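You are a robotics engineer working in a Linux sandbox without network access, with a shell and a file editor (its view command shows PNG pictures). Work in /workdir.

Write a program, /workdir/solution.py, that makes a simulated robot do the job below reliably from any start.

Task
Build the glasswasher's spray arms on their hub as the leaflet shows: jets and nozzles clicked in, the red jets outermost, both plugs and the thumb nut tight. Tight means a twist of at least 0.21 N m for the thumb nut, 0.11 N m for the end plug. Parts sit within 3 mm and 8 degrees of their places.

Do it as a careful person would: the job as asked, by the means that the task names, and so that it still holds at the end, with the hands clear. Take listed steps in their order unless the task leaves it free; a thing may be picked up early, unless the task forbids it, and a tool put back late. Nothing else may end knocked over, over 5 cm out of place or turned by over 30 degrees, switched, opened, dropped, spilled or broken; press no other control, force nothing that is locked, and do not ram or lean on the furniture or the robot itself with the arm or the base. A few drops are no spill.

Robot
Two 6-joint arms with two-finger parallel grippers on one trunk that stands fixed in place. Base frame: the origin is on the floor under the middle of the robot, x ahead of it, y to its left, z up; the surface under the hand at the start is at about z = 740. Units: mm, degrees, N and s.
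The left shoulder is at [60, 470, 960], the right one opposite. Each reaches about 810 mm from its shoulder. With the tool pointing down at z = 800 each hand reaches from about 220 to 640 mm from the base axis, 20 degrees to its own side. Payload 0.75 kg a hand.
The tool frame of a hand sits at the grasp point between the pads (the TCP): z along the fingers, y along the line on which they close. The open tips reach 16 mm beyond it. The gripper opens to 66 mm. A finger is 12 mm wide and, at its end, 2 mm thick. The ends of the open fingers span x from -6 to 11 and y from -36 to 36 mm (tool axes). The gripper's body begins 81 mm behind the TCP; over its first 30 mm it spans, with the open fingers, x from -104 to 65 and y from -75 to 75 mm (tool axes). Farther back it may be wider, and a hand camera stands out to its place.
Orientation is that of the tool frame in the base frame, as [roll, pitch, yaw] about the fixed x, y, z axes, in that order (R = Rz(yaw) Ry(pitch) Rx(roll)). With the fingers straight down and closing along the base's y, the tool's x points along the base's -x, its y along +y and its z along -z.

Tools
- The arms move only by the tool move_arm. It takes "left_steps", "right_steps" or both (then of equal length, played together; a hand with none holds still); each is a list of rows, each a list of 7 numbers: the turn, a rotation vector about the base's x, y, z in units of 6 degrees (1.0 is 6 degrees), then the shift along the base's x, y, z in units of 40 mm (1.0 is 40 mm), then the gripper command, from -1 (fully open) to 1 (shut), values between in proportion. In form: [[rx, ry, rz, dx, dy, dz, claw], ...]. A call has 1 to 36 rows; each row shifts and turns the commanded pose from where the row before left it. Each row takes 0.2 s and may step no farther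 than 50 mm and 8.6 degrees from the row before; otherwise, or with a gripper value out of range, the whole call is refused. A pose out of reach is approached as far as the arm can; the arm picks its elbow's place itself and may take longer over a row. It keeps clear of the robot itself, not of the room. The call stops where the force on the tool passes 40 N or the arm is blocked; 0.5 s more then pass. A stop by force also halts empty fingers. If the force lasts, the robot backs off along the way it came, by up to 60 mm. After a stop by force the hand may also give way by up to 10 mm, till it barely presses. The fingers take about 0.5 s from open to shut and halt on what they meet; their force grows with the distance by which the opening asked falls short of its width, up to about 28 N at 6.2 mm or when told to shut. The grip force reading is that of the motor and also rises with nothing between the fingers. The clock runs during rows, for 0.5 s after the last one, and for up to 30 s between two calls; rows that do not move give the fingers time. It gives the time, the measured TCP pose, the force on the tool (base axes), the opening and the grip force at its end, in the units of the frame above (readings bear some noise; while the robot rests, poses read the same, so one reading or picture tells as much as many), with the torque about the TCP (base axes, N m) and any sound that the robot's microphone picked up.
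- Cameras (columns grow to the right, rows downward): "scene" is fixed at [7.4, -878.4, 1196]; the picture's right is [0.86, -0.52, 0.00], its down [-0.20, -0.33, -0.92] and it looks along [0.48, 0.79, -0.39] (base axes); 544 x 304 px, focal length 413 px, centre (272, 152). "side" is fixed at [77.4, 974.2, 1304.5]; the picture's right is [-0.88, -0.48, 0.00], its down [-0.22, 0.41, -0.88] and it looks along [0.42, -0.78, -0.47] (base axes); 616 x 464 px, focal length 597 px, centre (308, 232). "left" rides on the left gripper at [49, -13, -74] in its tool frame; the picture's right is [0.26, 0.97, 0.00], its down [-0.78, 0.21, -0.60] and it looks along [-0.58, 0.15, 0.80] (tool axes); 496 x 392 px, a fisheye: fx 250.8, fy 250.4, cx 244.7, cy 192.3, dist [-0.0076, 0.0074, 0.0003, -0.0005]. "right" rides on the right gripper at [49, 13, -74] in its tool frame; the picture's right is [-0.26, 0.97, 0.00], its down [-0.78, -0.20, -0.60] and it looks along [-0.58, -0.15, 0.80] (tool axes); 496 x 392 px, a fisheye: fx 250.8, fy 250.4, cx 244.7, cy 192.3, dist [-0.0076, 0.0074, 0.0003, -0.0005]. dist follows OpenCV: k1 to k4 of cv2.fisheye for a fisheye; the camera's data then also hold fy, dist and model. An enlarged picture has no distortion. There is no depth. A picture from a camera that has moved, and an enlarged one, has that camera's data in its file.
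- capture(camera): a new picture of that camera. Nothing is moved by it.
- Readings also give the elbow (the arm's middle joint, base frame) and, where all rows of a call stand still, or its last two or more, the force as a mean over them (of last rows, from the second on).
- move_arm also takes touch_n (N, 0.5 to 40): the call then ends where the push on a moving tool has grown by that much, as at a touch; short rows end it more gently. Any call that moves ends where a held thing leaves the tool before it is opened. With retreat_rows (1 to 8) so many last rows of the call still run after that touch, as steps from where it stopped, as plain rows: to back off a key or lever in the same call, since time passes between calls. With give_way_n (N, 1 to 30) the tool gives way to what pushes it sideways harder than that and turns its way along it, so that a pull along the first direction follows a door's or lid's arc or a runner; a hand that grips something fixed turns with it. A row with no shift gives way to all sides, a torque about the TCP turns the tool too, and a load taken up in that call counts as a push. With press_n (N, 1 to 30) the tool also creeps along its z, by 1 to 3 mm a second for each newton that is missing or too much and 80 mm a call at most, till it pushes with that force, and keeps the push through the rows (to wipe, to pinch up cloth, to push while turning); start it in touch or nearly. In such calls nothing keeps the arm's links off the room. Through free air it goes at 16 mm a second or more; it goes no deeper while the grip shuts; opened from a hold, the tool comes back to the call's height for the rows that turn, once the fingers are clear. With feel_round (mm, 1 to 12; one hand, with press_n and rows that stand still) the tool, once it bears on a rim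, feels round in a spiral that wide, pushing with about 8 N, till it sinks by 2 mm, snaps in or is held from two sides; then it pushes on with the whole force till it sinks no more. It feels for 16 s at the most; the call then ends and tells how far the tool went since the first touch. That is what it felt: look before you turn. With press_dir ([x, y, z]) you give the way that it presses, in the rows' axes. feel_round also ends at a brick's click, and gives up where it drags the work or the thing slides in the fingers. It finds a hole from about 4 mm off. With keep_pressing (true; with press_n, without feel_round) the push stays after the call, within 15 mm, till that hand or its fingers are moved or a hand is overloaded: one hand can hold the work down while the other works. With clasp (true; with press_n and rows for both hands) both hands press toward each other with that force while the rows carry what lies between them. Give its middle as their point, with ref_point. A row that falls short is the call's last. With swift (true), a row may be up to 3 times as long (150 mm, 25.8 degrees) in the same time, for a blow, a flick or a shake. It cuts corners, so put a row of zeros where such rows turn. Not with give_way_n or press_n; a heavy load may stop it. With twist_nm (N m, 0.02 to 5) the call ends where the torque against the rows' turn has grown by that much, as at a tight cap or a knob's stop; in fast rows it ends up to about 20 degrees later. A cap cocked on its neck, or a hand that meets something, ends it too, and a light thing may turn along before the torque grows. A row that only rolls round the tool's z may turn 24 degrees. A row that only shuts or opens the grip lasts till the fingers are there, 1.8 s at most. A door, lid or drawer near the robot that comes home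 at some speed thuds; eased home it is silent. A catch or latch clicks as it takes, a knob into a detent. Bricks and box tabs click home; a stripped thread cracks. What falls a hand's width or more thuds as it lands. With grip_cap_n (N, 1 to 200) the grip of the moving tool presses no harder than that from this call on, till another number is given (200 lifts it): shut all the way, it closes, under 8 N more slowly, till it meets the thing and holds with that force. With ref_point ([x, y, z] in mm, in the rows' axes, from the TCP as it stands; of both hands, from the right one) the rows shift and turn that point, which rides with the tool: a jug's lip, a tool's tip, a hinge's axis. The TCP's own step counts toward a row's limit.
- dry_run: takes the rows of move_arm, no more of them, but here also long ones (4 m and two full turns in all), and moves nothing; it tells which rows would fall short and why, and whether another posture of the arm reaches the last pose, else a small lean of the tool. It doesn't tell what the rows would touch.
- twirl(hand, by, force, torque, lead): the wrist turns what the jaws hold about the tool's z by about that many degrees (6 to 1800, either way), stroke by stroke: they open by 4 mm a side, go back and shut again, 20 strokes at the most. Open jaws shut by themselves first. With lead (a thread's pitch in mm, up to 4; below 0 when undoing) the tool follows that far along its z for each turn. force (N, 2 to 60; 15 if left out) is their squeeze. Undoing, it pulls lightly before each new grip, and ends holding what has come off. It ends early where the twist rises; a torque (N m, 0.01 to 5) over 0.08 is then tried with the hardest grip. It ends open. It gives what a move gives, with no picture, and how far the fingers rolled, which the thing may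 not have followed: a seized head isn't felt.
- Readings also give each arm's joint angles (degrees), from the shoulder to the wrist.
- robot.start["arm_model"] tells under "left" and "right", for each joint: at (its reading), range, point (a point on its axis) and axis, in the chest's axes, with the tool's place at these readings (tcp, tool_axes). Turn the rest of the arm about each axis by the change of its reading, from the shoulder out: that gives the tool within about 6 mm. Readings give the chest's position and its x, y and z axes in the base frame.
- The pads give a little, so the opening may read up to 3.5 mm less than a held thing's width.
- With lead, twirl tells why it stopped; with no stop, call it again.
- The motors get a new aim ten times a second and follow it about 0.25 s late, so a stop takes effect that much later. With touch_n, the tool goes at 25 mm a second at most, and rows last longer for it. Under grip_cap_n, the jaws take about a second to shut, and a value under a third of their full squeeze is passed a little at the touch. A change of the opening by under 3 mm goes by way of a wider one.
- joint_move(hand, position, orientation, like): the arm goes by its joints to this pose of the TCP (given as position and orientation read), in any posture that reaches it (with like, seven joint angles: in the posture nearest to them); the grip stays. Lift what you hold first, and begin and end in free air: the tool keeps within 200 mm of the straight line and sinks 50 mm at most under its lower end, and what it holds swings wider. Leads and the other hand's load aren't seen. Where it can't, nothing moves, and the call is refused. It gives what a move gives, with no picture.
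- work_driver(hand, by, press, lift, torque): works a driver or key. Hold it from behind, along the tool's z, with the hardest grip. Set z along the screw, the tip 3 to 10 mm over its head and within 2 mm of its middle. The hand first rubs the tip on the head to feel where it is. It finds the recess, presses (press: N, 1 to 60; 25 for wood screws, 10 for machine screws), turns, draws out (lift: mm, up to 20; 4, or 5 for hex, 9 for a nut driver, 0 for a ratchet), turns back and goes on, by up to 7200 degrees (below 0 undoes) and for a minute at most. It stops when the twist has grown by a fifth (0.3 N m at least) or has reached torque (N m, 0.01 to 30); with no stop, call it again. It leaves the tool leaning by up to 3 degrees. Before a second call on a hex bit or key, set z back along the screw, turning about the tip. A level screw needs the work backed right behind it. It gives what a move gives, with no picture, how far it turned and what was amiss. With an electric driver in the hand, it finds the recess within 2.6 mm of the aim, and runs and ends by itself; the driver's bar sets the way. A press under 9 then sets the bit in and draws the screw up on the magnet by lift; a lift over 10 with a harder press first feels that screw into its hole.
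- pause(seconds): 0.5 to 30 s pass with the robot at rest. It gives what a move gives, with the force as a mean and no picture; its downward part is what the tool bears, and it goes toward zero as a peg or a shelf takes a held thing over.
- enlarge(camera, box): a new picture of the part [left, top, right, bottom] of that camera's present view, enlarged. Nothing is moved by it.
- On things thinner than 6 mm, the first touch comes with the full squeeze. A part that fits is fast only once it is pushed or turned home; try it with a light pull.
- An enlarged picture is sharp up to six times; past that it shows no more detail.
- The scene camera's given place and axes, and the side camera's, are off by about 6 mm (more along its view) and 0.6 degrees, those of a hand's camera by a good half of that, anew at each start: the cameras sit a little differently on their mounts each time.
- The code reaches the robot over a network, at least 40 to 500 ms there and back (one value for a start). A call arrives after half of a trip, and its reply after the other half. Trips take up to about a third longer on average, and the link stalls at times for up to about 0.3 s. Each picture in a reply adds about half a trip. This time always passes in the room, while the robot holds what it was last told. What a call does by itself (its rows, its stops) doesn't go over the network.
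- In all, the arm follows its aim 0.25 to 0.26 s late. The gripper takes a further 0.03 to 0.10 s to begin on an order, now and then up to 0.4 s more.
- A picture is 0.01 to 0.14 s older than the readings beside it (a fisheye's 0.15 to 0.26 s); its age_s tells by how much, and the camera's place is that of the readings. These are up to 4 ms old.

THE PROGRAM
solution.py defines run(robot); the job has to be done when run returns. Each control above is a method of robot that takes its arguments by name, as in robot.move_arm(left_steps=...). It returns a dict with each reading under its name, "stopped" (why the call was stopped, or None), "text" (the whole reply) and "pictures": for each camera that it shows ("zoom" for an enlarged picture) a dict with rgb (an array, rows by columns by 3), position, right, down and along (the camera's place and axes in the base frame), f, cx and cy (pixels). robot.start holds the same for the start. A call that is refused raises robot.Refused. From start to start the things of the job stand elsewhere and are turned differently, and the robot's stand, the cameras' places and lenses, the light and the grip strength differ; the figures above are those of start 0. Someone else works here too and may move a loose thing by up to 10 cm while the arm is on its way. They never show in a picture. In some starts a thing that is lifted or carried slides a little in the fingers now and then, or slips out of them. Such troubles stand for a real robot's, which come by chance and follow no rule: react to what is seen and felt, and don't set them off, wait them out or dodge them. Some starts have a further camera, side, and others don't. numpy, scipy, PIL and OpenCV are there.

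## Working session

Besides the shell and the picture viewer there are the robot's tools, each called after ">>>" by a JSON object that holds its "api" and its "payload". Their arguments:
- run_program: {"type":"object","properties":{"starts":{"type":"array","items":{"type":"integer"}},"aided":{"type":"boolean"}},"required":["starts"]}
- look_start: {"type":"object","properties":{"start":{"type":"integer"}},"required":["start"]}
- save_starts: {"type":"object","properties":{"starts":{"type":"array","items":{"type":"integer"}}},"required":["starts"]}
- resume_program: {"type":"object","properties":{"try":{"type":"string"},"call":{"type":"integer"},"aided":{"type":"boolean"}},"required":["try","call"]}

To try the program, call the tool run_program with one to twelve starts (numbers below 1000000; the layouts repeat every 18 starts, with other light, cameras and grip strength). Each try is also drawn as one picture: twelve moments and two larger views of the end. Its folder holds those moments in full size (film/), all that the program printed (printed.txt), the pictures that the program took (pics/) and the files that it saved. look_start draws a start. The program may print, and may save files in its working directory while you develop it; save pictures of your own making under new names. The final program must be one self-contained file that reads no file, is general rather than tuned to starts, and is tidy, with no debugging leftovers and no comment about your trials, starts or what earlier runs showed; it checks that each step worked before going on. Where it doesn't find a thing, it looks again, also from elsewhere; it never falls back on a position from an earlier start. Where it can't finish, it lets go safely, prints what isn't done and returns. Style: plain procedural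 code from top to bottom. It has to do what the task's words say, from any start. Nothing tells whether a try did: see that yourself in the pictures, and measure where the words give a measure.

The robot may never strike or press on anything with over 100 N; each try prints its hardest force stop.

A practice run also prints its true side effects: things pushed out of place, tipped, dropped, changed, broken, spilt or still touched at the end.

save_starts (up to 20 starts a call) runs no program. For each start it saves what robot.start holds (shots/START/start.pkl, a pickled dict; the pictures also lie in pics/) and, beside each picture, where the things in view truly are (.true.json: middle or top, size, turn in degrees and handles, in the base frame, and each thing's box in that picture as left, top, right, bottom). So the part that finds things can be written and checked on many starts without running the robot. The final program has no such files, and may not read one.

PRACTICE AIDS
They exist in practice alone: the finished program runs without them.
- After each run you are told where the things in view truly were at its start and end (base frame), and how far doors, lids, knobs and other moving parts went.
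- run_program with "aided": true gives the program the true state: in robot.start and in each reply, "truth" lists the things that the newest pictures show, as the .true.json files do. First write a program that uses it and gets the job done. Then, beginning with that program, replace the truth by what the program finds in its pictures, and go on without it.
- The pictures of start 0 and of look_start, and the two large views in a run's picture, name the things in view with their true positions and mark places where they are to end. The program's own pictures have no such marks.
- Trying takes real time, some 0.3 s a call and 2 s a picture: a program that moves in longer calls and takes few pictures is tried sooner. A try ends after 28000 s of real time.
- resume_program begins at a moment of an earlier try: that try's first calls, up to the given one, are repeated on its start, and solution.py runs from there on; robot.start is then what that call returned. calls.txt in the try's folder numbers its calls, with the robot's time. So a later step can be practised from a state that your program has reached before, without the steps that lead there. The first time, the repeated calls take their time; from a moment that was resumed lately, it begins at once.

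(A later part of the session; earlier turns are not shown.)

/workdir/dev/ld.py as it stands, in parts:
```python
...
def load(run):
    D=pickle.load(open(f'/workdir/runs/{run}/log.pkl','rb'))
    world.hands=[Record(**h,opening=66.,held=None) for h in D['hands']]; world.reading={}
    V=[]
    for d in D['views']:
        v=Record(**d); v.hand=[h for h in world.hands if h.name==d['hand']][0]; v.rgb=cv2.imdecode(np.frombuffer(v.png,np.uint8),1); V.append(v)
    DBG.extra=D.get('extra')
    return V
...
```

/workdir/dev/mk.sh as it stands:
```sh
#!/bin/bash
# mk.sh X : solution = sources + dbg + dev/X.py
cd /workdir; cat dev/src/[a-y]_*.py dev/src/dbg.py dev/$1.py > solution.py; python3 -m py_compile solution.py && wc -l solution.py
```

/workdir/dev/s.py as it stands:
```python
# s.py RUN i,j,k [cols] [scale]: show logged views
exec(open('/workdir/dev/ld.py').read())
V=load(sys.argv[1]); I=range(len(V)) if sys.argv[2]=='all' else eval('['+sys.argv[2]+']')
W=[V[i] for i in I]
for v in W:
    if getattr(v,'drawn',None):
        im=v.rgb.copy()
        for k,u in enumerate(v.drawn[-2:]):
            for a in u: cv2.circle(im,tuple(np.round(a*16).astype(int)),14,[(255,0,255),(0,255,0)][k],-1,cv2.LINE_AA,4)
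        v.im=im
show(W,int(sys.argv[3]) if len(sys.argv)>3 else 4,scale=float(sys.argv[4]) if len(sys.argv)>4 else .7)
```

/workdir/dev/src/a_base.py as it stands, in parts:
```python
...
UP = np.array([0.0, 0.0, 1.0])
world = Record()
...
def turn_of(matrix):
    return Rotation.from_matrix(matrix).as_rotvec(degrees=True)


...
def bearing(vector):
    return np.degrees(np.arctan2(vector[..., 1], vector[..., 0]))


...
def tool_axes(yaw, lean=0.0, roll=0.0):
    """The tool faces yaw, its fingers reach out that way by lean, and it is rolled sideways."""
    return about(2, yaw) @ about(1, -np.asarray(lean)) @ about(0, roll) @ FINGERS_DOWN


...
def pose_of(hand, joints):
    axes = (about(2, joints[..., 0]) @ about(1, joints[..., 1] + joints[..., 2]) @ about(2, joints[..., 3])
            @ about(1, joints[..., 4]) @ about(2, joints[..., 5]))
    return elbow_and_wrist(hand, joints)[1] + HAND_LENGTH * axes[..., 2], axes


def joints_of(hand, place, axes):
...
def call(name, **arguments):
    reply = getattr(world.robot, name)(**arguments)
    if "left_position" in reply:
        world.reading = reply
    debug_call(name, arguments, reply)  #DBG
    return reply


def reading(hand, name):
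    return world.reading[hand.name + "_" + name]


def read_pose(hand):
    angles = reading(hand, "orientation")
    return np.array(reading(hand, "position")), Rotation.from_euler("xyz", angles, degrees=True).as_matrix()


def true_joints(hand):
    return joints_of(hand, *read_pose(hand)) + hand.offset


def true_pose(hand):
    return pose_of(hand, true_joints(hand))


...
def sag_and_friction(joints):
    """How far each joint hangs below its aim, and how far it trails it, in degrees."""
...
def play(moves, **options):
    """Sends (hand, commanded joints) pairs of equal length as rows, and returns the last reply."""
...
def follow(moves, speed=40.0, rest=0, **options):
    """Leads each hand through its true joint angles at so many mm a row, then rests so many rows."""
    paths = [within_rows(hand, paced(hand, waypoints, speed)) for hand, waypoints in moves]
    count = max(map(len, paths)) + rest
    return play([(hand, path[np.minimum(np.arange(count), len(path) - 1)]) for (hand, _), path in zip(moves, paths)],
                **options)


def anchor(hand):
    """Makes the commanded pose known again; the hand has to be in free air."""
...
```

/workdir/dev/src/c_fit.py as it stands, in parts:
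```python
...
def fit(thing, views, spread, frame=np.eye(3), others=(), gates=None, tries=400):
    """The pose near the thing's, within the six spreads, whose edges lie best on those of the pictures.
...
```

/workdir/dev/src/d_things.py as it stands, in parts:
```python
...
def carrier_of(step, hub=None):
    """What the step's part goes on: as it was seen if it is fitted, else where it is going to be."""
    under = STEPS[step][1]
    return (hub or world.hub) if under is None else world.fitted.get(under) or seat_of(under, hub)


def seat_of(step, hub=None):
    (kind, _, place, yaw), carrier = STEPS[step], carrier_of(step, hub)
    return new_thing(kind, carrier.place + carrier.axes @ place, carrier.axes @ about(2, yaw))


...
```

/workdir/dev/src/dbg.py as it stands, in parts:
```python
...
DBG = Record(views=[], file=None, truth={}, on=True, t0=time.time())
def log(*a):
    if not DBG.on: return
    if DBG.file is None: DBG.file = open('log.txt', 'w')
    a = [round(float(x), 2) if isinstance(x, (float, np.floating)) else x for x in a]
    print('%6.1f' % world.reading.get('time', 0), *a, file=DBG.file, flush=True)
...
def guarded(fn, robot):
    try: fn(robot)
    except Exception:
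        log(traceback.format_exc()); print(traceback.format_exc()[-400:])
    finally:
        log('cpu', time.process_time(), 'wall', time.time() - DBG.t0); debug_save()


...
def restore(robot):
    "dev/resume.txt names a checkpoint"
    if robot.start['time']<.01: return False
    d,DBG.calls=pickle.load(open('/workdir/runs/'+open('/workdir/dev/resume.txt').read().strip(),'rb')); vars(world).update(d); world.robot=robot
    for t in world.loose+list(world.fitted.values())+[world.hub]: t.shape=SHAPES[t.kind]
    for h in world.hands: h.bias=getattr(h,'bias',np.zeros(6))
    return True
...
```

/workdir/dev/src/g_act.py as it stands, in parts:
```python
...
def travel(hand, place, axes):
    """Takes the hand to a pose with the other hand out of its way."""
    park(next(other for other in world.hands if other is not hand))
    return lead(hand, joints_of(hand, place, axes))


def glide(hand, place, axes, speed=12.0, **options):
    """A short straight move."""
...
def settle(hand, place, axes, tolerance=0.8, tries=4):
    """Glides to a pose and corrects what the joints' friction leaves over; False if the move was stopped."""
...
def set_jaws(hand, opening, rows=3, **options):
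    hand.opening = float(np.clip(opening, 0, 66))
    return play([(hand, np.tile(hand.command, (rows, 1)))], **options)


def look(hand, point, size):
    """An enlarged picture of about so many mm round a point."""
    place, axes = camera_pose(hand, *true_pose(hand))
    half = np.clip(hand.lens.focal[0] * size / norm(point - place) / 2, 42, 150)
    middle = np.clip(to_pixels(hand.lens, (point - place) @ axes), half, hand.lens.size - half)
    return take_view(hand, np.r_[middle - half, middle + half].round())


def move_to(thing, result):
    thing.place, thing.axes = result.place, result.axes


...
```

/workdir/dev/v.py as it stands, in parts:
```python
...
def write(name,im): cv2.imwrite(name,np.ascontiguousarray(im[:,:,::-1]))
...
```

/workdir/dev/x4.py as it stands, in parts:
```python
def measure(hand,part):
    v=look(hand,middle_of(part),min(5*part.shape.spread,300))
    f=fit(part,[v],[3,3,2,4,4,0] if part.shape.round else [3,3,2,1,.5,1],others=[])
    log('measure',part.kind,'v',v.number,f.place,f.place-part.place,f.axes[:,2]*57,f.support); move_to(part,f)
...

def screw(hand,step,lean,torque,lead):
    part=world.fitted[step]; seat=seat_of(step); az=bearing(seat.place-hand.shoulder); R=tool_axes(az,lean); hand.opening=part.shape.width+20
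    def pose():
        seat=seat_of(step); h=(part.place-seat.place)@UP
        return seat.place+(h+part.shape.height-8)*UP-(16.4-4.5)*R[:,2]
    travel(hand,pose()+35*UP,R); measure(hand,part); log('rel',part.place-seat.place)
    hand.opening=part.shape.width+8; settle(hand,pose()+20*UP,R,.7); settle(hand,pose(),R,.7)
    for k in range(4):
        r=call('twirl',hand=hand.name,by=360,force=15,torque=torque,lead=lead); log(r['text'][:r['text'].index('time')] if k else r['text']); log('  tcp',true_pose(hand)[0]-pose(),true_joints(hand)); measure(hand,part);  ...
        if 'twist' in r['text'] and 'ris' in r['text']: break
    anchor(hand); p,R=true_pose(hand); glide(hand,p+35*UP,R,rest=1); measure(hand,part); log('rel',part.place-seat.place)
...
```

```bash
cd /workdir && grep -v "route" runs/018_start3/log.txt | cut -c1-420 | sed 's/left_position.*//' | head -120
```

```text
 194.5        move_arm  {'heard': 'pop'}
 196.7        move_arm  {'heard': 'pop'}
 196.7    glide [14.  13.1  8.5] [ 0.6 -0.6  1.6] F [-2.4  9.4  5.7]
 196.7   at 6 [101.3  20.5   9.8]
 198.1    glide [14.7 12.3 10.1] [ 0.5 -1.2  1.8] F [ 2.5  3.2 12.9]
 198.1   at 4 [102.3  21.5   9.4]
 199.6    glide [15.  11.8 12.2] [ 0.3 -1.5  1.8] F [ 2.6  3.1 12.3]
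 199.6   at 2 [103.1  21.8   9.5]
 201.2    glide [15.  10.8 14. ] [ 0.3 -1.5  1.3] F [ 1.8  4.5 13. ]
 201.2   at 0 [104.1  21.7   9.3]
 202.8    glide [15.2 10.2 15.9] [-0.  -1.8  1.5] F [ 3.1  2.8 14.7]
 202.8   at -2 [104.8  22.    9.2]
 202.8 held end plug v 0 [ 0.5 -0.4  0.1] [ 1.   4.  -0.5] 0.46
 202.8   at [105.3  21.7   8.9]
 205.7    glide [-0.6 -0.9  0.5] [0.1 0.3 0.1] F [ 1.1  0.5 -2.2]
 205.7 measure end plug v 1 [467.   77.7 826.6] [ 2.7 -5.6 -1.3] [-5.4 -3.7 56.6] 0.22
 205.7 RESULT 3 end plug [111.3  23.5   7.5]
 205.7 CHECKPOINT p3 call 144
 209.7 measure end plug v 2 [467.   77.7 826.6] [0. 0. 0.] [-5.4 -3.7 56.6] 0.0
 209.7 rel [  40.6 -106.2    8.7]
 211.0    glide [-0.6  0.4  1.4] [-0.2  0.2 -0.1] F [-1.1 -0.4  1.3]
 211.8    glide [ 0.4  1.7 -0.8] [0.4 0.  0.3] F [-2.5  2.2 -0.3]
 212.6    glide [-0.6 -0.1 -0.8] [ 0.1  0.1 -0.2] F [-1.   1.8  0. ]
 213.4    glide [ 1.2 -1.4  1.1] [-0.2 -0.2 -0.2] F [-1.4  0.7 -1.7]
 214.5    glide [ 0.3 -0.5 -0.3] [ 0.  -0.1  0.4] F [ 0.9 -0.2  1. ]
 218.1        twirl the jaws are shut, and hold nothing {'fingers rolled': 0.0, 'strokes': 0}
 218.1 time: 218.1

left_orientation: [-179.3, -0.3, 145.1]
left_force: [-2.2, 2.8, 0.2]
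left_mean force: [-2.57, 2.35, 0.46]
left_moment: [-0.06, -0.05, -0.06]
left_opening: 0.0
left_gripper_force: 8.6
left_joint angles: [37.2, 28.9, 0.0, 87.9, 0.8, 63.6, 2.0]
left_elbow: [216.9, 351.0, 1194.2]
right_position: [347.4, -553.6, 976.6]
right_orientation: [176.5, -7.4, 169.9]
right_force: [-0.2, 0.0, -0.1]
right_mean force: [-0.25, 0.21, -0.23]
right_moment: [0.0, -0.01, -0.02]
right_opening: 25.5
right_gripper_force: 0.1
right_joint angles: [-17.9, -3.7, 0.0, 111.0, 2.5, 80.6, -8.1]
right_elbow: [98.0, -481.9, 1263.1]
chest position: [0.1, 0.0, 959.9]
chest axes: [[1.0, 0.0, 0.0], [0.0, 1.0, 0.0], [0.0, 0.0, 1.0]]
fingers rolled: 0.0
strokes: 0
stopped: the jaws are shut, and hold nothing
 218.1   tcp [-2.2  1.5 -3.1] [-38.   40.1  76.7   0.   64.   -0.3]
 218.1 measure end plug v 3 [467.   77.7 826.6] [0. 0. 0.] [-5.4 -3.7 56.6] 0.0
 218.1 rel [  40.6 -106.2    8.7]
 220.3        twirl the jaws are shut, and hold nothing {'fingers rolled': 0.0, 'strokes': 0}
 220.3 
 220.3   tcp [-2.2  1.3 -3.1] [-38.   40.1  76.7   0.   64.   -0.3]
 220.3 measure end plug v 4 [467.   77.7 826.6] [0. 0. 0.] [-5.4 -3.7 56.6] 0.0
 220.3 rel [  40.6 -106.2    8.7]
 222.5        twirl the jaws are shut, and hold nothing {'fingers rolled': 0.0, 'strokes': 0}
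 222.5 
 222.5   tcp [-2.1  1.2 -3.2] [-38.   40.1  76.6   0.   64.   -0.3]
 222.5 measure end plug v 5 [467.   77.7 826.6] [0. 0. 0.] [-5.4 -3.7 56.6] 0.0
 222.5 rel [  40.6 -106.2    8.7]
 224.8        twirl the jaws are shut, and hold nothing {'fingers rolled': 0.0, 'strokes': 0}
 224.8 
 224.8   tcp [-2.   1.1 -3.2] [-38.   40.1  76.6   0.   64.   -0.3]
 224.8 measure end plug v 6 [467.   77.7 826.6] [0. 0. 0.] [-5.4 -3.7 56.6] 0.0
 224.8 rel [  40.6 -106.2    8.7]
 227.3    glide [-0.6  0.3  0.6] [0.2 0.1 0.1] F [ 0.1 -0.8 -2.1]
 227.3 measure end plug v 7 [467.   77.7 826.6] [0. 0. 0.] [-5.4 -3.7 56.6] 0.0
 227.3 rel [  40.6 -106.2    8.7]
 227.3 CHECKPOINT s3 call 162
 227.3 STEP 4 end plug [ 306. -190.  744.] right lean 0.0 cost 0.27 [24.  0.] 120.0 [ 476.8 -136.1  821.8] True cpu 0.03
 235.2 measure end plug v 8 [ 305.5 -189.1  742.7] [-0.5  0.9 -1.3] [ 0.1 -0.3 57. ] 0.63
 236.9    glide [-0.1  1.   1. ] [0.3 0.2 0.3] F [0.8 0.8 1.3]
 238.3 grip 23.4 33.3
 239.5    glide [ 1.5 -0.1  0.5] [-0.3 -0.2 -0.3] F [ 0.5 -0.1 -3.1]
 242.5 held end plug v 9 [ 0.6 -0.1  0.1] [ 0.4  2.5 -0. ] 0.54
 242.5 carrier wash arm v 10 [450.1  23.2 807.2] [-1.5 -0.5 -1. ] [ 0.5 -0.1 -2.8] 0.64
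 244.0    glide [-0.3 -0.8 -1.7] [-0.1  0.2 -0. ] F [ 3.8  4.5 -1.6]
 244.8    glide [-1.  -1.3 -0.6] [-0.4  0.2 -0. ] F [-0.1 -0.1 -2.3]
 245.8    glide [1.8 1.5 2.9] [ 0.2 -0.5  0.1] F [-0.8 -0.6 -2.2]
 246.7    glide [-1.4  0.8 -1.2] [0.2 0.2 0.3] F [ 3.3  3.7 -0.2]
 246.7 CHECKPOINT in4 call 175
 247.7    glide [-1.3 -0.8 -1.3] [-0.5  0.4  0.1] F [-1.5 -1.2  0.9]
 247.7   at 6 [ 1.  -1.7  4.8]
 248.4    glide [-0.8 -0.6  0.5] [-0.4  0.3 -0.4] F [ 0.  -0.3  0.3]
 248.4   at 4 [ 0.7 -1.1  4.5]
 249.2    glide [-0.1 -0.6  0.4] [-0.1 -0.  -0.3] F [1.1 0.1 1.1]
 249.2   at 2 [ 0.7 -0.2  2.4]
 250.0    glide [ 0.2 -0.4  1.9] [ 0.1  0.1 -0.2] F [0.2 1.  1.8]
 250.0   at 0 [0.4 0.1 1.9]
 250.8    glide [ 0.9 -0.2  3. ] [ 0.1 -0.1 -0.2] F [-1.3 -0.6  3.8]
 250.8   at -2 [0.3 0.9 1. ]
 250.8 held end plug v 11 [ 0.2 -0.1  1. ] [-1.6  2.2  0.1] 0.47
 250.8   at [ 0.4  0.8 -0. ]
 253.9    glide [0.4 0.  0.2] [-0.2 -0.   0. ] F [ 0.6  0.  -3.3]
 253.9 measure end plug v 12 [ 467.8 -137.8  822.4] [-0.4  0.4  3.1] [ 0.9 -0.2 57. ] 0.61
 253.9 RESULT 4 end plug [0.  0.4 3. ]
 253.9 CHECKPOINT p4 call 184
 255.9 measure end plug v 13 [ 467.9 -137.7  823.5] [0.1 0.2 1.1] [-1.1 -0.8 57. ] 0.62
 255.9 rel [0.5 0.2 4.2]
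 257.0    glide [-0.4 -0.9  0. ] [-0.2  0.   0.2] F [-0.3  0.4  1.6]
 257.8    glide [-1.5 -1.4 -2.4] [-0.4  0.5 -0.4] F [-3.7 -3.6 -0.4]
 258.8    glide [ 1.2  1.8 -0.4] [ 0.4 -0.3  0.2] F [ 0.5 -0.7 -1.4]
 259.7    glide [0.4 0.4 1.7] [ 0.  -0.1 -0. ] F [ 3.8  2.9 -1.6]
 260.8    glide [-0.3 -0.3  0.4] [-0.  -0.  -0.3] F [-0.4 -0.9  1.5]
 292.2        twirl  {'fingers rolled': 360.0, 'strokes': 4}
 292.2 time: 292.2

left_orientation: [-179.6, -9.8, -167.6]
left_force: [0.0, -0.5, -0.5]
left_mean force: [0.38, 0.23, -0.16]
left_moment: [0.05, 0.01, 0.04]
left_opening: 32.0
left_gripper_force: 0.0
left_joint angles: [-17.8, -3.8, 0.0, 110.5, -0.5, 83.2, -5.3]
left_elbow: [96.9, 482.0, 1263.1]
right_position: [468.7, -130.4, 857.6]
right_orientation: [177.1, 12.3, -141.3]
```

```bash
cd /workdir && python3 dev/s.py 018_start3 all 7 0.4
```

```text
(no output)
```

View /workdir/dev/o.png

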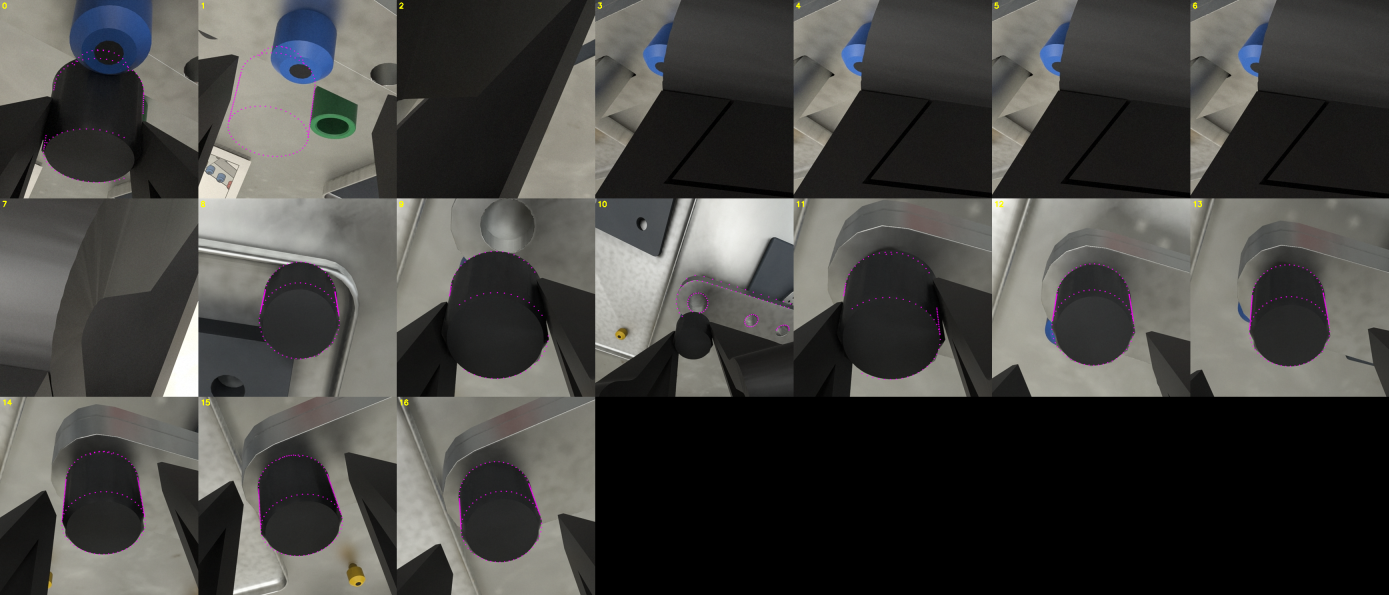

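```bash
cd /workdir && awk 'NR>120' runs/018_start3/log.txt | grep -v "^left\|^chest\|^$\|right_\(elbow\|pos\|ori\|mean\)" | cut -c1-300; cat > dev/t_k.py <<'E'
exec(open('/workdir/dev/ld.py').read())
R=[]
for run in sys.argv[1:]:
    load(run)
    for e in DBG.extra:
        h=[h for h in world.hands if h.name==e['hand']][0]; q=e['q']; p,A=pose_of(h,q)
        J=np.array([np.r_[(pose_of(h,q+.01*d)[0]-p)/1000,np.radians(turn_of(pose_of(h,q+.01*d)[1]@A.T))]/np.radians(.01) for d in np.eye(6)])
        R.append(np.r_[q-e['cmd'],J@np.r_[e['F'],e['M']],sag_and_friction(q)[0]])
R=np.array(R); np.set_printoptions(precision=3)
for j in range(6):
    x=R[:,j]-R[:,12+j]; y=R[:,6+j]; k=np.polyfit(x,y,1); print(j,k,np.std(y-np.polyval(k,x)),np.std(y),x.min().round(2),x.max().round(2))
E
python3 dev/t_k.py 018_start3
```

```text
right_force: [0.7, 0.8, 0.8]
right_moment: [-0.06, 0.02, 0.02]
right_opening: 36.9
right_gripper_force: 0.1
right_joint angles: [38.7, 33.6, 0.0, 80.9, 3.6, 53.2, -2.3]
fingers rolled: 360.0
strokes: 4
 292.2   tcp [-1.4  1.4 -4.6] [39.4 45.1 69.4  0.1 55.8 -1. ]
 292.2 measure end plug v 14 [ 465.1 -137.8  822.5] [-2.9 -0.1 -1.1] [-2.2 -1.1 56.9] 0.59
 292.2 rel [-2.4  0.1  3.1]
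 319.6        twirl the twist at the wrist rose to the torque asked for {'fingers rolled': 219.0, 'strokes': 4}
 319.6 
 319.6   tcp [-3.5 -0.9 -9.8] [39.4 45.4 70.1 -0.1 55.3 38.7]
 319.6 measure end plug v 15 [ 464.7 -138.2  820.8] [-0.4 -0.4 -1.7] [-0.6 -0.2 57. ] 0.62
 319.6 rel [-2.8 -0.3  1.4]
 322.1    glide [-0.1  0.1  0. ] [-0.   0.1  0. ] F [-0.1  0.3 -2.2]
 322.1 measure end plug v 16 [ 464.8 -138.4  820.9] [ 0.1 -0.2  0.2] [-1.  -0.1 57. ] 0.66
 322.1 rel [-2.6 -0.5  1.5]
 322.1 CHECKPOINT s4 call 198
 322.1 cpu 2.32 wall 384.33
0 [1.199 0.15 ] 0.325048137293066 0.8802336765010687 -0.47 1.98
1 [ 2.053 -0.109] 1.5084514073500312 2.2779211539352637 -1.9 1.02
2 [2.258 0.388] 0.7934301194186261 1.3204760411919316 -1.16 0.58
3 [1.199 0.033] 0.20893870237638132 0.6046418642703818 -0.36 1.65
4 [ 0.989 -0.267] 0.5538734794639864 0.6377532338812371 -0.05 1.27
5 [0.108 0.006] 0.04296573454268774 0.05412382022764588 -0.58 0.85
```

```bash
cd /workdir && python3 - <<'E'
s=open('dev/x4.py').read()
s=s[:s.index('def screw')]+'''
def both(hand,step):
    part=world.fitted[step]; car=carrier_of(step); v=look(hand,part.place,150); move_to(car,fit(car,[v],[1,1,1,.5,.3,2],others=[part])); measure(hand,part); log('rel',rel2(step))
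def rel2(step):
    seat=seat_of(step); return seat.axes.T@(world.fitted[step].place-seat.place)
def screw(hand,step,lean,torques,lead):
    part=world.fitted[step]; seat=seat_of(step); az=bearing(seat.place-hand.shoulder); R=tool_axes(az,lean); hand.opening=part.shape.width+20
    def pose(): return part.place+(part.shape.height-8)*UP-(16.4-4.5)*R[:,2]
    travel(hand,pose()+35*UP,R); both(hand,step)
    hand.opening=part.shape.width+8; settle(hand,pose()+20*UP,R,.7); settle(hand,pose(),R,.7)
    for torque in torques:
        r=call('twirl',hand=hand.name,by=900,force=15,torque=torque,lead=lead); log(torque,'  tcp',true_pose(hand)[0]-pose(),true_joints(hand)); both(hand,step)
    anchor(hand); p,R=true_pose(hand); glide(hand,p+35*UP,R,rest=1); both(hand,step)
def main(robot):
    restore(robot); screw(world.hands[1],4,0,[.12,.2,.3,.45,.7],1.5)
def run(robot): guarded(main,robot)
'''
open('dev/x5.py','w').write(s)
E
echo 018_start3/cp_p4.pkl > dev/resume.txt; dev/mk.sh x5; sed -n '183,186p' runs/018_start3/calls.txt
```

```text
1432 solution.py
183 253.9 s move_arm
184 254.0 s enlarge
185 255.9 s move_arm
186 255.9 s enlarge
```

>>> {"api": "resume_program", "payload": {"try": "018_start3", "call": 184}}

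```text
start 3: the program ran to its end; ended at 469 s after 24 calls; force stops 0; side effects: none; picture: runs/019_start3/film.png
truly, at the start (base frame, mm): spray arm hub middle [457.0, 28.0, 816.0], turned -83.0 degrees; scrap screen middle [555.0, -320.0, 757.0], turned -90.0 degrees; bearing ring middle [526.0, 448.0, 754.0], turned 5.0 degrees; wash arm middle [490.0, 315.0, 759.0], turned 0.0 degrees; spacer sleeve middle [565.0, 181.0, 753.0], turned -173.0 degrees; rinse arm middle [479.0, 596.0, 748.0], turned 90.0 degrees; thrust washer middle [634.0, 374.0, 752.0], turned -97.0 degrees; thumb nut middle [635.0, 63.0, 750.0], turned -61.0 degrees; wash jet middle [532.0, -417.0, 749.0], turned 133.0 degrees; wash jet middle [671.0, -273.0, 751.0], turned 140.0 degrees; wash jet middle [523.0, -129.0, 751.0], turned -150.0 degrees; wash jet middle [281.0, -341.0, 751.0], turned 102.0 degrees; drive jet middle [438.0, -439.0, 751.0], turned 24.0 degrees; drive jet middle [421.0, -132.0, 751.0], turned 73.0 degrees; end plug middle [294.0, -101.0, 756.0], turned 71.0 degrees; end plug middle [312.0, -186.0, 760.0], turned -100.0 degrees
truly, at the end (base frame, mm): spray arm hub middle [458.0, 29.0, 816.0], turned -83.0 degrees; scrap screen middle [457.0, 28.0, 766.0], turned 13.0 degrees; bearing ring middle [457.0, 29.0, 801.0], turned -87.0 degrees; wash arm middle [458.0, 29.0, 818.0], turned -79.0 degrees; spacer sleeve middle [565.0, 181.0, 753.0], turned -173.0 degrees; rinse arm middle [479.0, 596.0, 748.0], turned 90.0 degrees; thrust washer middle [634.0, 374.0, 752.0], turned -96.0 degrees; thumb nut middle [635.0, 63.0, 750.0], turned -61.0 degrees; wash jet middle [532.0, -417.0, 749.0], turned 133.0 degrees; wash jet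 middle [449.0, 76.0, 833.0], turned 67.0 degrees; wash jet middle [523.0, -129.0, 751.0], turned -150.0 degrees; wash jet middle [281.0, -341.0, 751.0], turned 102.0 degrees; drive jet middle [438.0, -439.0, 751.0], turned 24.0 degrees; drive jet middle [434.0, 141.0, 836.0], turned -145.0 degrees; end plug middle [544.0, 80.0, 753.0], turned 103.0 degrees; end plug middle [487.0, -130.0, 836.0], turned -161.0 degrees
```

```bash
cd /workdir && cut -c1-200 runs/019_start3/log.txt; python3 dev/s.py 019_start3 1,3,5,7,9,11,12,13 4 0.6
```

```text
 255.2 measure end plug v 1 [ 468.1 -137.7  821.9] [ 0.3  0.2 -0.5] [-0.1 -0.5 57. ] 0.65
 255.2 rel [ 0.1 -0.7  2.5]
 256.7    glide [ 0.3  0.1 -0.3] [-0.3  0.2  0. ] F [ 1.3 -0.1  1. ]
 258.1    glide [-0.4  0.4 -0.5] [0.  0.1 0. ] F [1.  0.4 1.4]
 330.9        twirl  {'fingers rolled': 511.0, 'strokes': 7}
 330.9 0.12   tcp [-3.1  2.  -4.5] [ 39.4  52.5  55.7   0.3  72.6 147.7]
 330.9 measure end plug v 3 [ 468.5 -138.3  821.7] [ 0.4 -0.6 -0.3] [ 0.  -0.2 57. ] 0.6
 330.9 rel [-0.1  1.   4. ]
 459.3        twirl the grip shut on nothing {'fingers rolled': 301.0, 'strokes': 5}
 459.3 0.2   tcp [ -3.7  -4.6 -27.1] [ 38.5  53.4  58.5   1.3  69.  172.7]
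 459.3 measure end plug v 5 [ 475.5 -139.2  818. ] [ 7.  -0.9 -3.7] [ 7.2  5.6 56.3] 0.38
 459.3 rel [ 0.5 -0.2  2.8]
 461.7        twirl the jaws are shut, and hold nothing {'fingers rolled': 0.0, 'strokes': 0}
 461.7 0.3   tcp [ -9.7  -4.8 -23.4] [ 38.3  53.4  58.6   1.2  69.  171.7]
 461.7 measure end plug v 7 [ 477.1 -138.   813.5] [ 1.6  1.2 -4.5] [ 0.4 -3.  56.9] 0.62
 461.7 rel [-0.3  0.6 -0.8]
 464.1        twirl the jaws are shut, and hold nothing {'fingers rolled': 0.0, 'strokes': 0}
 464.1 0.45   tcp [-11.5  -7.6 -18.7] [ 38.3  53.4  58.5   1.1  69.3 171.1]
 464.1 measure end plug v 9 [ 477.8 -141.3  813.9] [ 0.6 -3.3  0.3] [ 0.1 -2.9 56.9] 0.64
 464.1 rel [ 3.3  1.1 -0.3]
 466.5        twirl the jaws are shut, and hold nothing {'fingers rolled': 0.0, 'strokes': 0}
 466.5 0.7   tcp [-10.8 -12.4 -20.8] [ 37.6  53.3  59.1   0.8  69.7 171.1]
 466.5 measure end plug v 11 [ 482.6 -136.3  812.9] [ 4.8  5.  -1. ] [ 2.6 -2.5 56.9] 0.64
 466.5 rel [-0.   0.3  0.1]
 469.2    glide [ 0.1 -0.8  0.5] [-0.3 -0.2 -0.4] F [ 0.1 -0.8 -2.3]
 469.2 measure end plug v 13 [ 482.2 -136.5  817.4] [-0.4 -0.2  4.5] [-4.6 -2.4 56.8] 0.54
 469.2 rel [1.2 2.3 1.2]
 469.2 cpu 1.39 wall 302.71
```

View /workdir/dev/o.png

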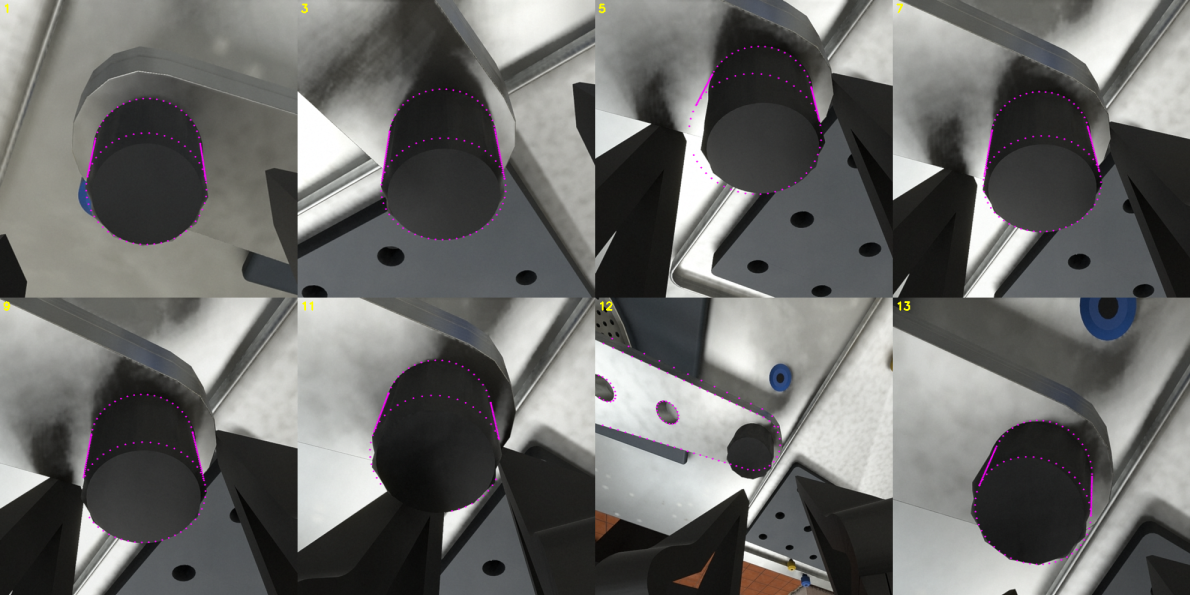

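```bash
cd /workdir
python3 - <<'E'
s=open('dev/x5.py').read()
s=s[:s.index('def screw')]+'''
def twist(hand): return float(np.dot(reading(hand,'moment'),read_pose(hand)[1][:,2]))
def screw(hand,step,lean,span,n):
    part=world.fitted[step]; az=bearing(part.place-hand.shoulder); hand.opening=part.shape.width+20
    def pose(a,drop=0):
        R=tool_axes(a,lean); return part.place+(part.shape.height-8-drop)*UP-R@[2,0,11.9],R
    p,R=pose(az); travel(hand,p+35*UP,R); both(hand,step); part.axes=np.eye(3)
    p,R=pose(az+span/2); hand.opening=part.shape.width+12; settle(hand,p+20*UP,R,1); settle(hand,p,R,1)
    A=az+np.linspace(span/2,-span/2,12)
    for k in range(n):
        set_jaws(hand,0,3); log('grip',reading(hand,'opening'),twist(hand))
        r=follow([(hand,joints_of(hand,*pose(A,2)))],45,**({'twist_nm':.15} if k<6 else {})); log(k,'twist',twist(hand),'miss',true_pose(hand)[0]-pose(bearing(-true_pose(hand)[1][:,0]))[0],bearing(-true_pose(hand)[1][:,0])-az,reading(hand,'force'),reading(hand,'opening'))
        set_jaws(hand,part.shape.width+12,2); a=bearing(-true_pose(hand)[1][:,0]); follow([(hand,joints_of(hand,*pose(np.linspace(a,A[0],12))))],45); log('  back',true_pose(hand)[0]-pose(A[0])[0])
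        old=part.place,part.axes; both(hand,step); part.axes=old[1]; part.place=np.r_[old[0][:2],part.place[2]]
    p,R=true_pose(hand); glide(hand,p+35*UP,R,rest=1); both(hand,step)
def main(robot):
    restore(robot); screw(world.hands[1],4,0,150,9)
def run(robot): guarded(main,robot)
'''
open('dev/x6.py','w').write(s)
E
dev/mk.sh x6
```

```text
1439 solution.py
```

>>> {"api": "resume_program", "payload": {"try": "018_start3", "call": 184}}

```text
start 3: the program ran to its end; ended at 398 s after 66 calls; force stops 0; side effects: none; picture: runs/020_start3/film.png
truly, at the start (base frame, mm): spray arm hub middle [457.0, 28.0, 816.0], turned -83.0 degrees; scrap screen middle [555.0, -320.0, 757.0], turned -90.0 degrees; bearing ring middle [526.0, 448.0, 754.0], turned 5.0 degrees; wash arm middle [490.0, 315.0, 759.0], turned 0.0 degrees; spacer sleeve middle [565.0, 181.0, 753.0], turned -173.0 degrees; rinse arm middle [479.0, 596.0, 748.0], turned 90.0 degrees; thrust washer middle [634.0, 374.0, 752.0], turned -97.0 degrees; thumb nut middle [635.0, 63.0, 750.0], turned -61.0 degrees; wash jet middle [532.0, -417.0, 749.0], turned 133.0 degrees; wash jet middle [671.0, -273.0, 751.0], turned 140.0 degrees; wash jet middle [523.0, -129.0, 751.0], turned -150.0 degrees; wash jet middle [281.0, -341.0, 751.0], turned 102.0 degrees; drive jet middle [438.0, -439.0, 751.0], turned 24.0 degrees; drive jet middle [421.0, -132.0, 751.0], turned 73.0 degrees; end plug middle [294.0, -101.0, 756.0], turned 71.0 degrees; end plug middle [312.0, -186.0, 760.0], turned -100.0 degrees
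truly, at the end (base frame, mm): spray arm hub middle [457.0, 28.0, 816.0], turned -84.0 degrees; scrap screen middle [457.0, 28.0, 766.0], turned 12.0 degrees; wash arm middle [456.0, 28.0, 818.0], turned -84.0 degrees; spacer sleeve middle [565.0, 181.0, 753.0], turned -173.0 degrees; rinse arm middle [479.0, 596.0, 748.0], turned 90.0 degrees; thrust washer middle [634.0, 374.0, 752.0], turned -96.0 degrees; thumb nut middle [635.0, 63.0, 750.0], turned -61.0 degrees; wash jet middle [532.0, -417.0, 749.0], turned 133.0 degrees; wash jet middle [452.0, 76.0, 833.0], turned 61.0 degrees; wash jet middle [523.0, -129.0, 751.0], turned -150.0 degrees; wash jet middle [281.0, -341.0, 751.0], turned 102.0 degrees; drive jet middle [438.0, -439.0, 751.0], turned 24.0 degrees; drive jet middle [443.0, 142.0, 836.0], turned -150.0 degrees; end plug middle [544.0, 80.0, 753.0], turned 103.0 degrees; end plug middle [472.0, -133.0, 835.0], turned -85.0 degrees; rinse nozzle middle [312.0, -286.0, 754.0], turned 47.0 degrees
```

```bash
cd /workdir && grep -v "measure" runs/020_start3/log.txt | cut -c1-200; python3 dev/s.py 020_start3 1,7,13,21 4 0.6
```

```text
 255.2 rel [ 0.2 -0.7  2.3]
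 263.3    glide [-0.2 -1.7 -4.4] [-0.2  0.2  0.2] F [1.6 2.  0.9]
 264.4    glide [1.5 0.9 1.9] [ 0.2 -0.1 -0.4] F [ 1.9  2.  -1.6]
 265.2    glide [ 0.3 -0.5  0. ] [-0.3 -0.1  0.1] F [ 4.9  4.8 -0.5]
 266.4    glide [-1.2 -0.1  0.8] [ 0.1 -0.1  0.3] F [-0.1  1.   1.9]
 267.2    glide [-1.1  0.8  0.5] [ 0.2  0.1 -0.1] F [-4.3 -2.7 -0.4]
 267.9    glide [0.6 0.1 0.7] [-0.1  0.3 -0.1] F [-3.4 -2.9  0.8]
 269.3 grip 23.4 -0.05
 274.7 0 twist -0.09 miss [ 1.3 -0.4 -2.4] -74.75 [4.6, 4.1, -0.3] 23.4
 281.4   back [-0.4  0.8 -1.9]
 281.4 rel [ 0.6 -0.2  4.8]
 283.1 grip 23.4 0.07
 290.4 1 twist -0.06 miss [ 0.1 -1.2 -3.8] -74.75 [2.3, 2.9, 0.8] 23.4
 297.0   back [-0.6 -0.6 -2.3]
 297.0 rel [ 1.  -0.4  4.9]
 298.7 grip 23.4 0.04
 305.2 2 twist -0.07 miss [-0.3 -0.9 -3.1] -75.06 [-0.5, 0.3, 0.3] 23.4
 311.6   back [-0.7 -2.6 -2.4]
 311.6 rel [ 0.9 -0.5  4.5]
 313.3 grip 23.4 0.03
 319.0 3 twist -0.07 miss [ 0.3  0.5 -3.3] -75.26 [3.3, 3.1, -0.1] 23.4
 326.1   back [ 0.6 -1.2 -1.9]
 326.1 rel [ 1.  -0.2  3.9]
 327.8 grip 23.4 0.05
 335.9 4 twist -0.07 miss [-0.3  0.3 -3.3] -74.95 [3.9, 2.6, 0.4] 23.4
 342.5   back [ 1.  -2.8 -2.4]
 342.5 rel [0.7 0.8 3.9]
 344.4 grip 23.4 0.02
 350.1 5 twist -0.06 miss [ 0.3  0.9 -3.5] -74.74 [4.3, 3.5, 0.2] 23.4
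 356.5   back [ 0.6 -2.9 -1.9]
 356.5 rel [ 1.4 -0.2  2.8]
 358.1 grip 23.4 0.04
 363.5 6 twist -0.11 miss [ 0.5  0.9 -3.4] -74.84 [4.4, 4.1, -1.2] 23.4
 369.9   back [ 1.  -2.3 -2.6]
 369.9 rel [0.9 0.6 3.1]
 371.6 grip 23.4 0.01
 376.2 7 twist 0.07 miss [  9.9 -10.1  -4.5] -57.59 [0.7, 0.1, -0.3] 0.0
 382.3   back [ 2.1  3.3 21.6]
 382.3 rel [ 1.  -0.  -0.4]
 384.0 grip 0.0 0.02
 389.4 8 twist -0.09 miss [ 6.3 -0.4 10.7] -75.4 [0.2, 0.0, -1.5] 0.0
 396.1   back [ 0.9  3.9 18.3]
 396.1 rel [0.4 0.3 1.4]
 397.9    glide [ 2.4  5.7 19. ] [0.3 0.9 0.3] F [-2.1 -1.6 -1. ]
 397.9 rel [1.3 0.  0.5]
 397.9 cpu 2.16 wall 186.15
```

View /workdir/dev/o.png

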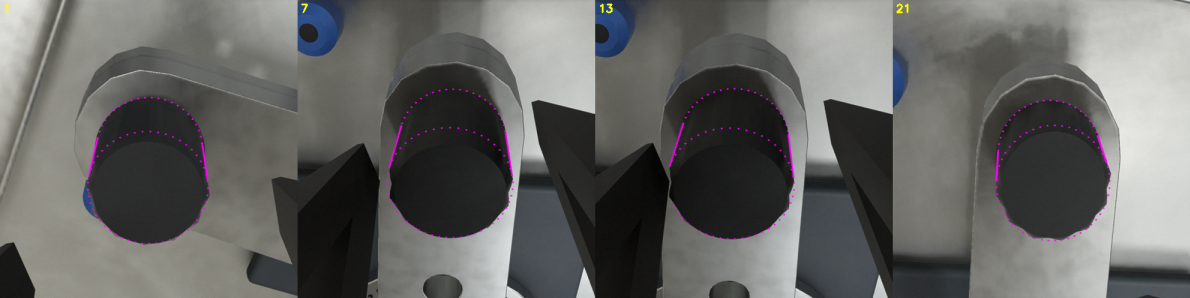

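```bash
cd /workdir && grep "move_arm" runs/020_start3/log.txt | cut -c1-300; grep " 35[5-7]\.[0-9] s" runs/020_start3/calls.txt; python3 - <<'E'
s=open('dev/x6.py').read()
s=s[:s.index('def screw')]+'''
def main(robot):
    restore(robot); world.reading=robot.start if 'right_position' in robot.start else call('pause',seconds=.5); hand=world.hands[1]; hand.opening=36; anchor(hand); part=world.fitted[4]; both(hand,4); az=bearing(part.place-hand.shoulder)
    def pose(a,drop=0):
        R=tool_axes(a,0); return part.place+(part.shape.height-8-drop)*UP-R@[2.9,0,11.9],R
    for k in range(2):
        a=bearing(-true_pose(hand)[1][:,0]); follow([(hand,joints_of(hand,*pose(np.linspace(a,az+75,12))))],45)
        settle(hand,*pose(az+75),1); set_jaws(hand,0,3)
        for a in az+(np.arange(65,-76,-10) if k==0 else np.arange(70,-76,-5)):
            r=follow([(hand,joints_of(hand,*pose(np.array([a]),2)))],45); b=bearing(-true_pose(hand)[1][:,0]); log(round(a-az),'twist',twist(hand),'lag',b-a,true_pose(hand)[1].T@(true_pose(hand)[0]-pose(b)[0]),reading(hand,'opening'))
            if r['stopped']: return
        set_jaws(hand,36,2)
def run(robot): guarded(main,robot)
'''
open('dev/x7.py','w').write(s)
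E
dev/mk.sh x7
```

```text
 376.2        move_arm stopped in row 21 (right hand): the held thing left the tool; the commanded pose is now the measured one {'stopped in row 21 (right hand)': 'the held thing left the tool; the commanded pose is now the measured one'}
227 356.5 s move_arm
228 356.5 s enlarge
229 356.7 s enlarge
1436 solution.py
```

>>> {"api": "resume_program", "payload": {"try": "020_start3", "call": 227}}

```text
start 3: the program ran to its end; ended at 431 s after 53 calls; force stops 0; side effects: sa plug1 is still touched; picture: runs/021_start3/film.png
truly, at the start (base frame, mm): spray arm hub middle [457.0, 28.0, 816.0], turned -83.0 degrees; scrap screen middle [555.0, -320.0, 757.0], turned -90.0 degrees; bearing ring middle [526.0, 448.0, 754.0], turned 5.0 degrees; wash arm middle [490.0, 315.0, 759.0], turned 0.0 degrees; spacer sleeve middle [565.0, 181.0, 753.0], turned -173.0 degrees; rinse arm middle [479.0, 596.0, 748.0], turned 90.0 degrees; thrust washer middle [634.0, 374.0, 752.0], turned -97.0 degrees; thumb nut middle [635.0, 63.0, 750.0], turned -61.0 degrees; wash jet middle [532.0, -417.0, 749.0], turned 133.0 degrees; wash jet middle [671.0, -273.0, 751.0], turned 140.0 degrees; wash jet middle [523.0, -129.0, 751.0], turned -150.0 degrees; wash jet middle [281.0, -341.0, 751.0], turned 102.0 degrees; drive jet middle [438.0, -439.0, 751.0], turned 24.0 degrees; drive jet middle [421.0, -132.0, 751.0], turned 73.0 degrees; end plug middle [294.0, -101.0, 756.0], turned 71.0 degrees; end plug middle [312.0, -186.0, 760.0], turned -100.0 degrees
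truly, at the end (base frame, mm): spray arm hub middle [456.0, 28.0, 816.0], turned -84.0 degrees; scrap screen middle [456.0, 28.0, 766.0], turned 12.0 degrees; wash arm middle [456.0, 28.0, 818.0], turned -88.0 degrees; spacer sleeve middle [565.0, 181.0, 753.0], turned -173.0 degrees; rinse arm middle [479.0, 596.0, 748.0], turned 90.0 degrees; thrust washer middle [634.0, 374.0, 752.0], turned -96.0 degrees; thumb nut middle [635.0, 63.0, 750.0], turned -61.0 degrees; wash jet middle [532.0, -417.0, 749.0], turned 133.0 degrees; wash jet middle [454.0, 76.0, 833.0], turned 59.0 degrees; wash jet middle [523.0, -129.0, 751.0], turned -150.0 degrees; wash jet middle [281.0, -341.0, 751.0], turned 102.0 degrees; drive jet middle [438.0, -439.0, 751.0], turned 24.0 degrees; drive jet middle [449.0, 142.0, 835.0], turned -153.0 degrees; end plug middle [544.0, 80.0, 753.0], turned 103.0 degrees; end plug middle [463.0, -134.0, 835.0], turned -89.0 degrees; rinse nozzle middle [312.0, -286.0, 754.0], turned 47.0 degrees
```

```bash
cd /workdir && cut -c1-120 runs/021_start3/log.txt
```

```text
 357.3 measure end plug v 1 [ 469.1 -138.   820.3] [ 1.2 -0.1 -2.1] [ 1.2 -3.4 56.9] 0.7
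 357.3 rel [0.3 0.1 2.1]
 359.4    glide [ 0.2 -0.2  0.3] [-0.1  0.  -0.2] F [-0.4 -0.6  0.7]
 362.4 65 twist -0.06 lag -0.02 [0.2 0.6 1.8] 23.4
 364.0 55 twist -0.06 lag -0.42 [-0.1 -0.5  1.4] 23.4
 365.6 45 twist -0.07 lag -0.08 [ 0.1 -0.1  2.6] 23.4
 367.1 35 twist -0.03 lag -0.15 [0.3 0.7 2.5] 23.4
 368.7 25 twist -0.04 lag -0.07 [0.6 0.2 0.9] 23.4
 370.3 15 twist -0.08 lag 0.04 [-0.5 -0.4  1.2] 23.4
 371.8 5 twist -0.02 lag -0.13 [ 0.3 -0.2  1.6] 23.4
 373.4 -5 twist -0.08 lag 0.36 [0.8 0.  1.4] 23.4
 375.0 -15 twist -0.06 lag -0.37 [-0.5 -0.   0.9] 23.4
 376.8 -25 twist -0.09 lag -0.26 [-0.6 -0.4  3. ] 23.4
 378.3 -35 twist -0.07 lag -0.12 [ 2.2 -0.2  3.4] 23.7
 380.0 -45 twist -0.05 lag 0.1 [ 0.1 -0.   1.9] 23.7
 381.6 -55 twist -0.05 lag -0.14 [-0.4 -0.   0.6] 23.7
 383.2 -65 twist -0.09 lag -0.16 [ 0.1 -0.3  1.8] 23.7
 384.8 -75 twist -0.08 lag -0.25 [-0.1 -0.5  3.6] 23.7
 392.1    glide [0.9 0.7 2.4] [ 0.2 -0.4  0.1] F [-4.3 -3.3  0.7]
 392.8    glide [0.3 1.2 0.8] [ 0.2 -0.1  0.1] F [-4.1 -2.3  1.8]
 393.6    glide [-0.9 -0.4 -1.4] [-0.3  0.3 -0.1] F [-0.7 -0.5  0. ]
 394.4    glide [-0.7 -0.7 -3.1] [-0.1  0.3  0.1] F [ 5.6  4.4 -1.4]
 397.1 70 twist -0.12 lag 0.04 [ 0.4  0.  -0. ] 23.4
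 398.5 65 twist -0.13 lag -0.13 [0.6 0.5 1.6] 23.4
 399.9 60 twist -0.18 lag -0.01 [0.7 1.  2.4] 23.4
 401.3 55 twist -0.19 lag 0.1 [0.8 0.9 2.6] 23.4
 402.7 50 twist -0.22 lag 0.11 [0.8 1.3 2.6] 23.4
 404.0 45 twist -0.37 lag 0.3 [0.6 0.9 0.9] 23.4
 405.4 40 twist -0.48 lag 0.71 [-0.6  1.2  1.6] 23.4
 406.8 35 twist -0.42 lag 0.43 [0.4 3.1 2.2] 23.4
 408.1 30 twist -0.36 lag 0.66 [0.7 3.6 3.5] 23.4
 409.6 25 twist -0.26 lag 0.65 [0.2 3.5 2.5] 23.4
 411.0 20 twist -0.35 lag 1.04 [-0.2  3.1  2. ] 23.4
 412.3 15 twist -0.44 lag 1.17 [0.9 3.8 4.3] 23.4
 413.7 10 twist -0.43 lag 1.03 [0.7 4.5 1.9] 23.4
 415.1 5 twist -0.38 lag 1.13 [0.9 4.9 1.5] 23.4
 416.5 0 twist -0.32 lag 0.84 [1.7 5.2 1.8] 23.4
 417.8 -5 twist -0.4 lag 0.86 [2.1 4.6 3. ] 23.4
 419.2 -10 twist -0.5 lag 1.14 [2.  4.4 1.1] 23.4
 420.6 -15 twist -0.24 lag 0.62 [-0.4  3.3  1. ] 23.1
 422.0 -20 twist -0.3 lag 0.52 [0.8 2.8 2. ] 22.9
 423.3 -25 twist -0.38 lag 0.83 [0.5 2.3 1.7] 22.9
 424.7 -30 twist -0.16 lag 0.13 [0.1 1.2 1.5] 22.1
 426.1 -35 twist -0.23 lag 0.42 [-0.7  0.4  1.4] 21.6
 427.4 -40 twist 0.01 lag -0.08 [-2.6 -0.6  1.4] 20.3
 428.8 -45 twist -0.11 lag -0.21 [-3.3 -1.   1.2] 19.2
 430.6        move_arm stopped in row 4 (right hand): the held thing left the tool; the commanded pose is now the measur
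 430.6 -50 twist 0.03 lag -0.9 [-8.4 -5.   2.6] 0.0
 430.6 cpu 0.83 wall 412.95
```

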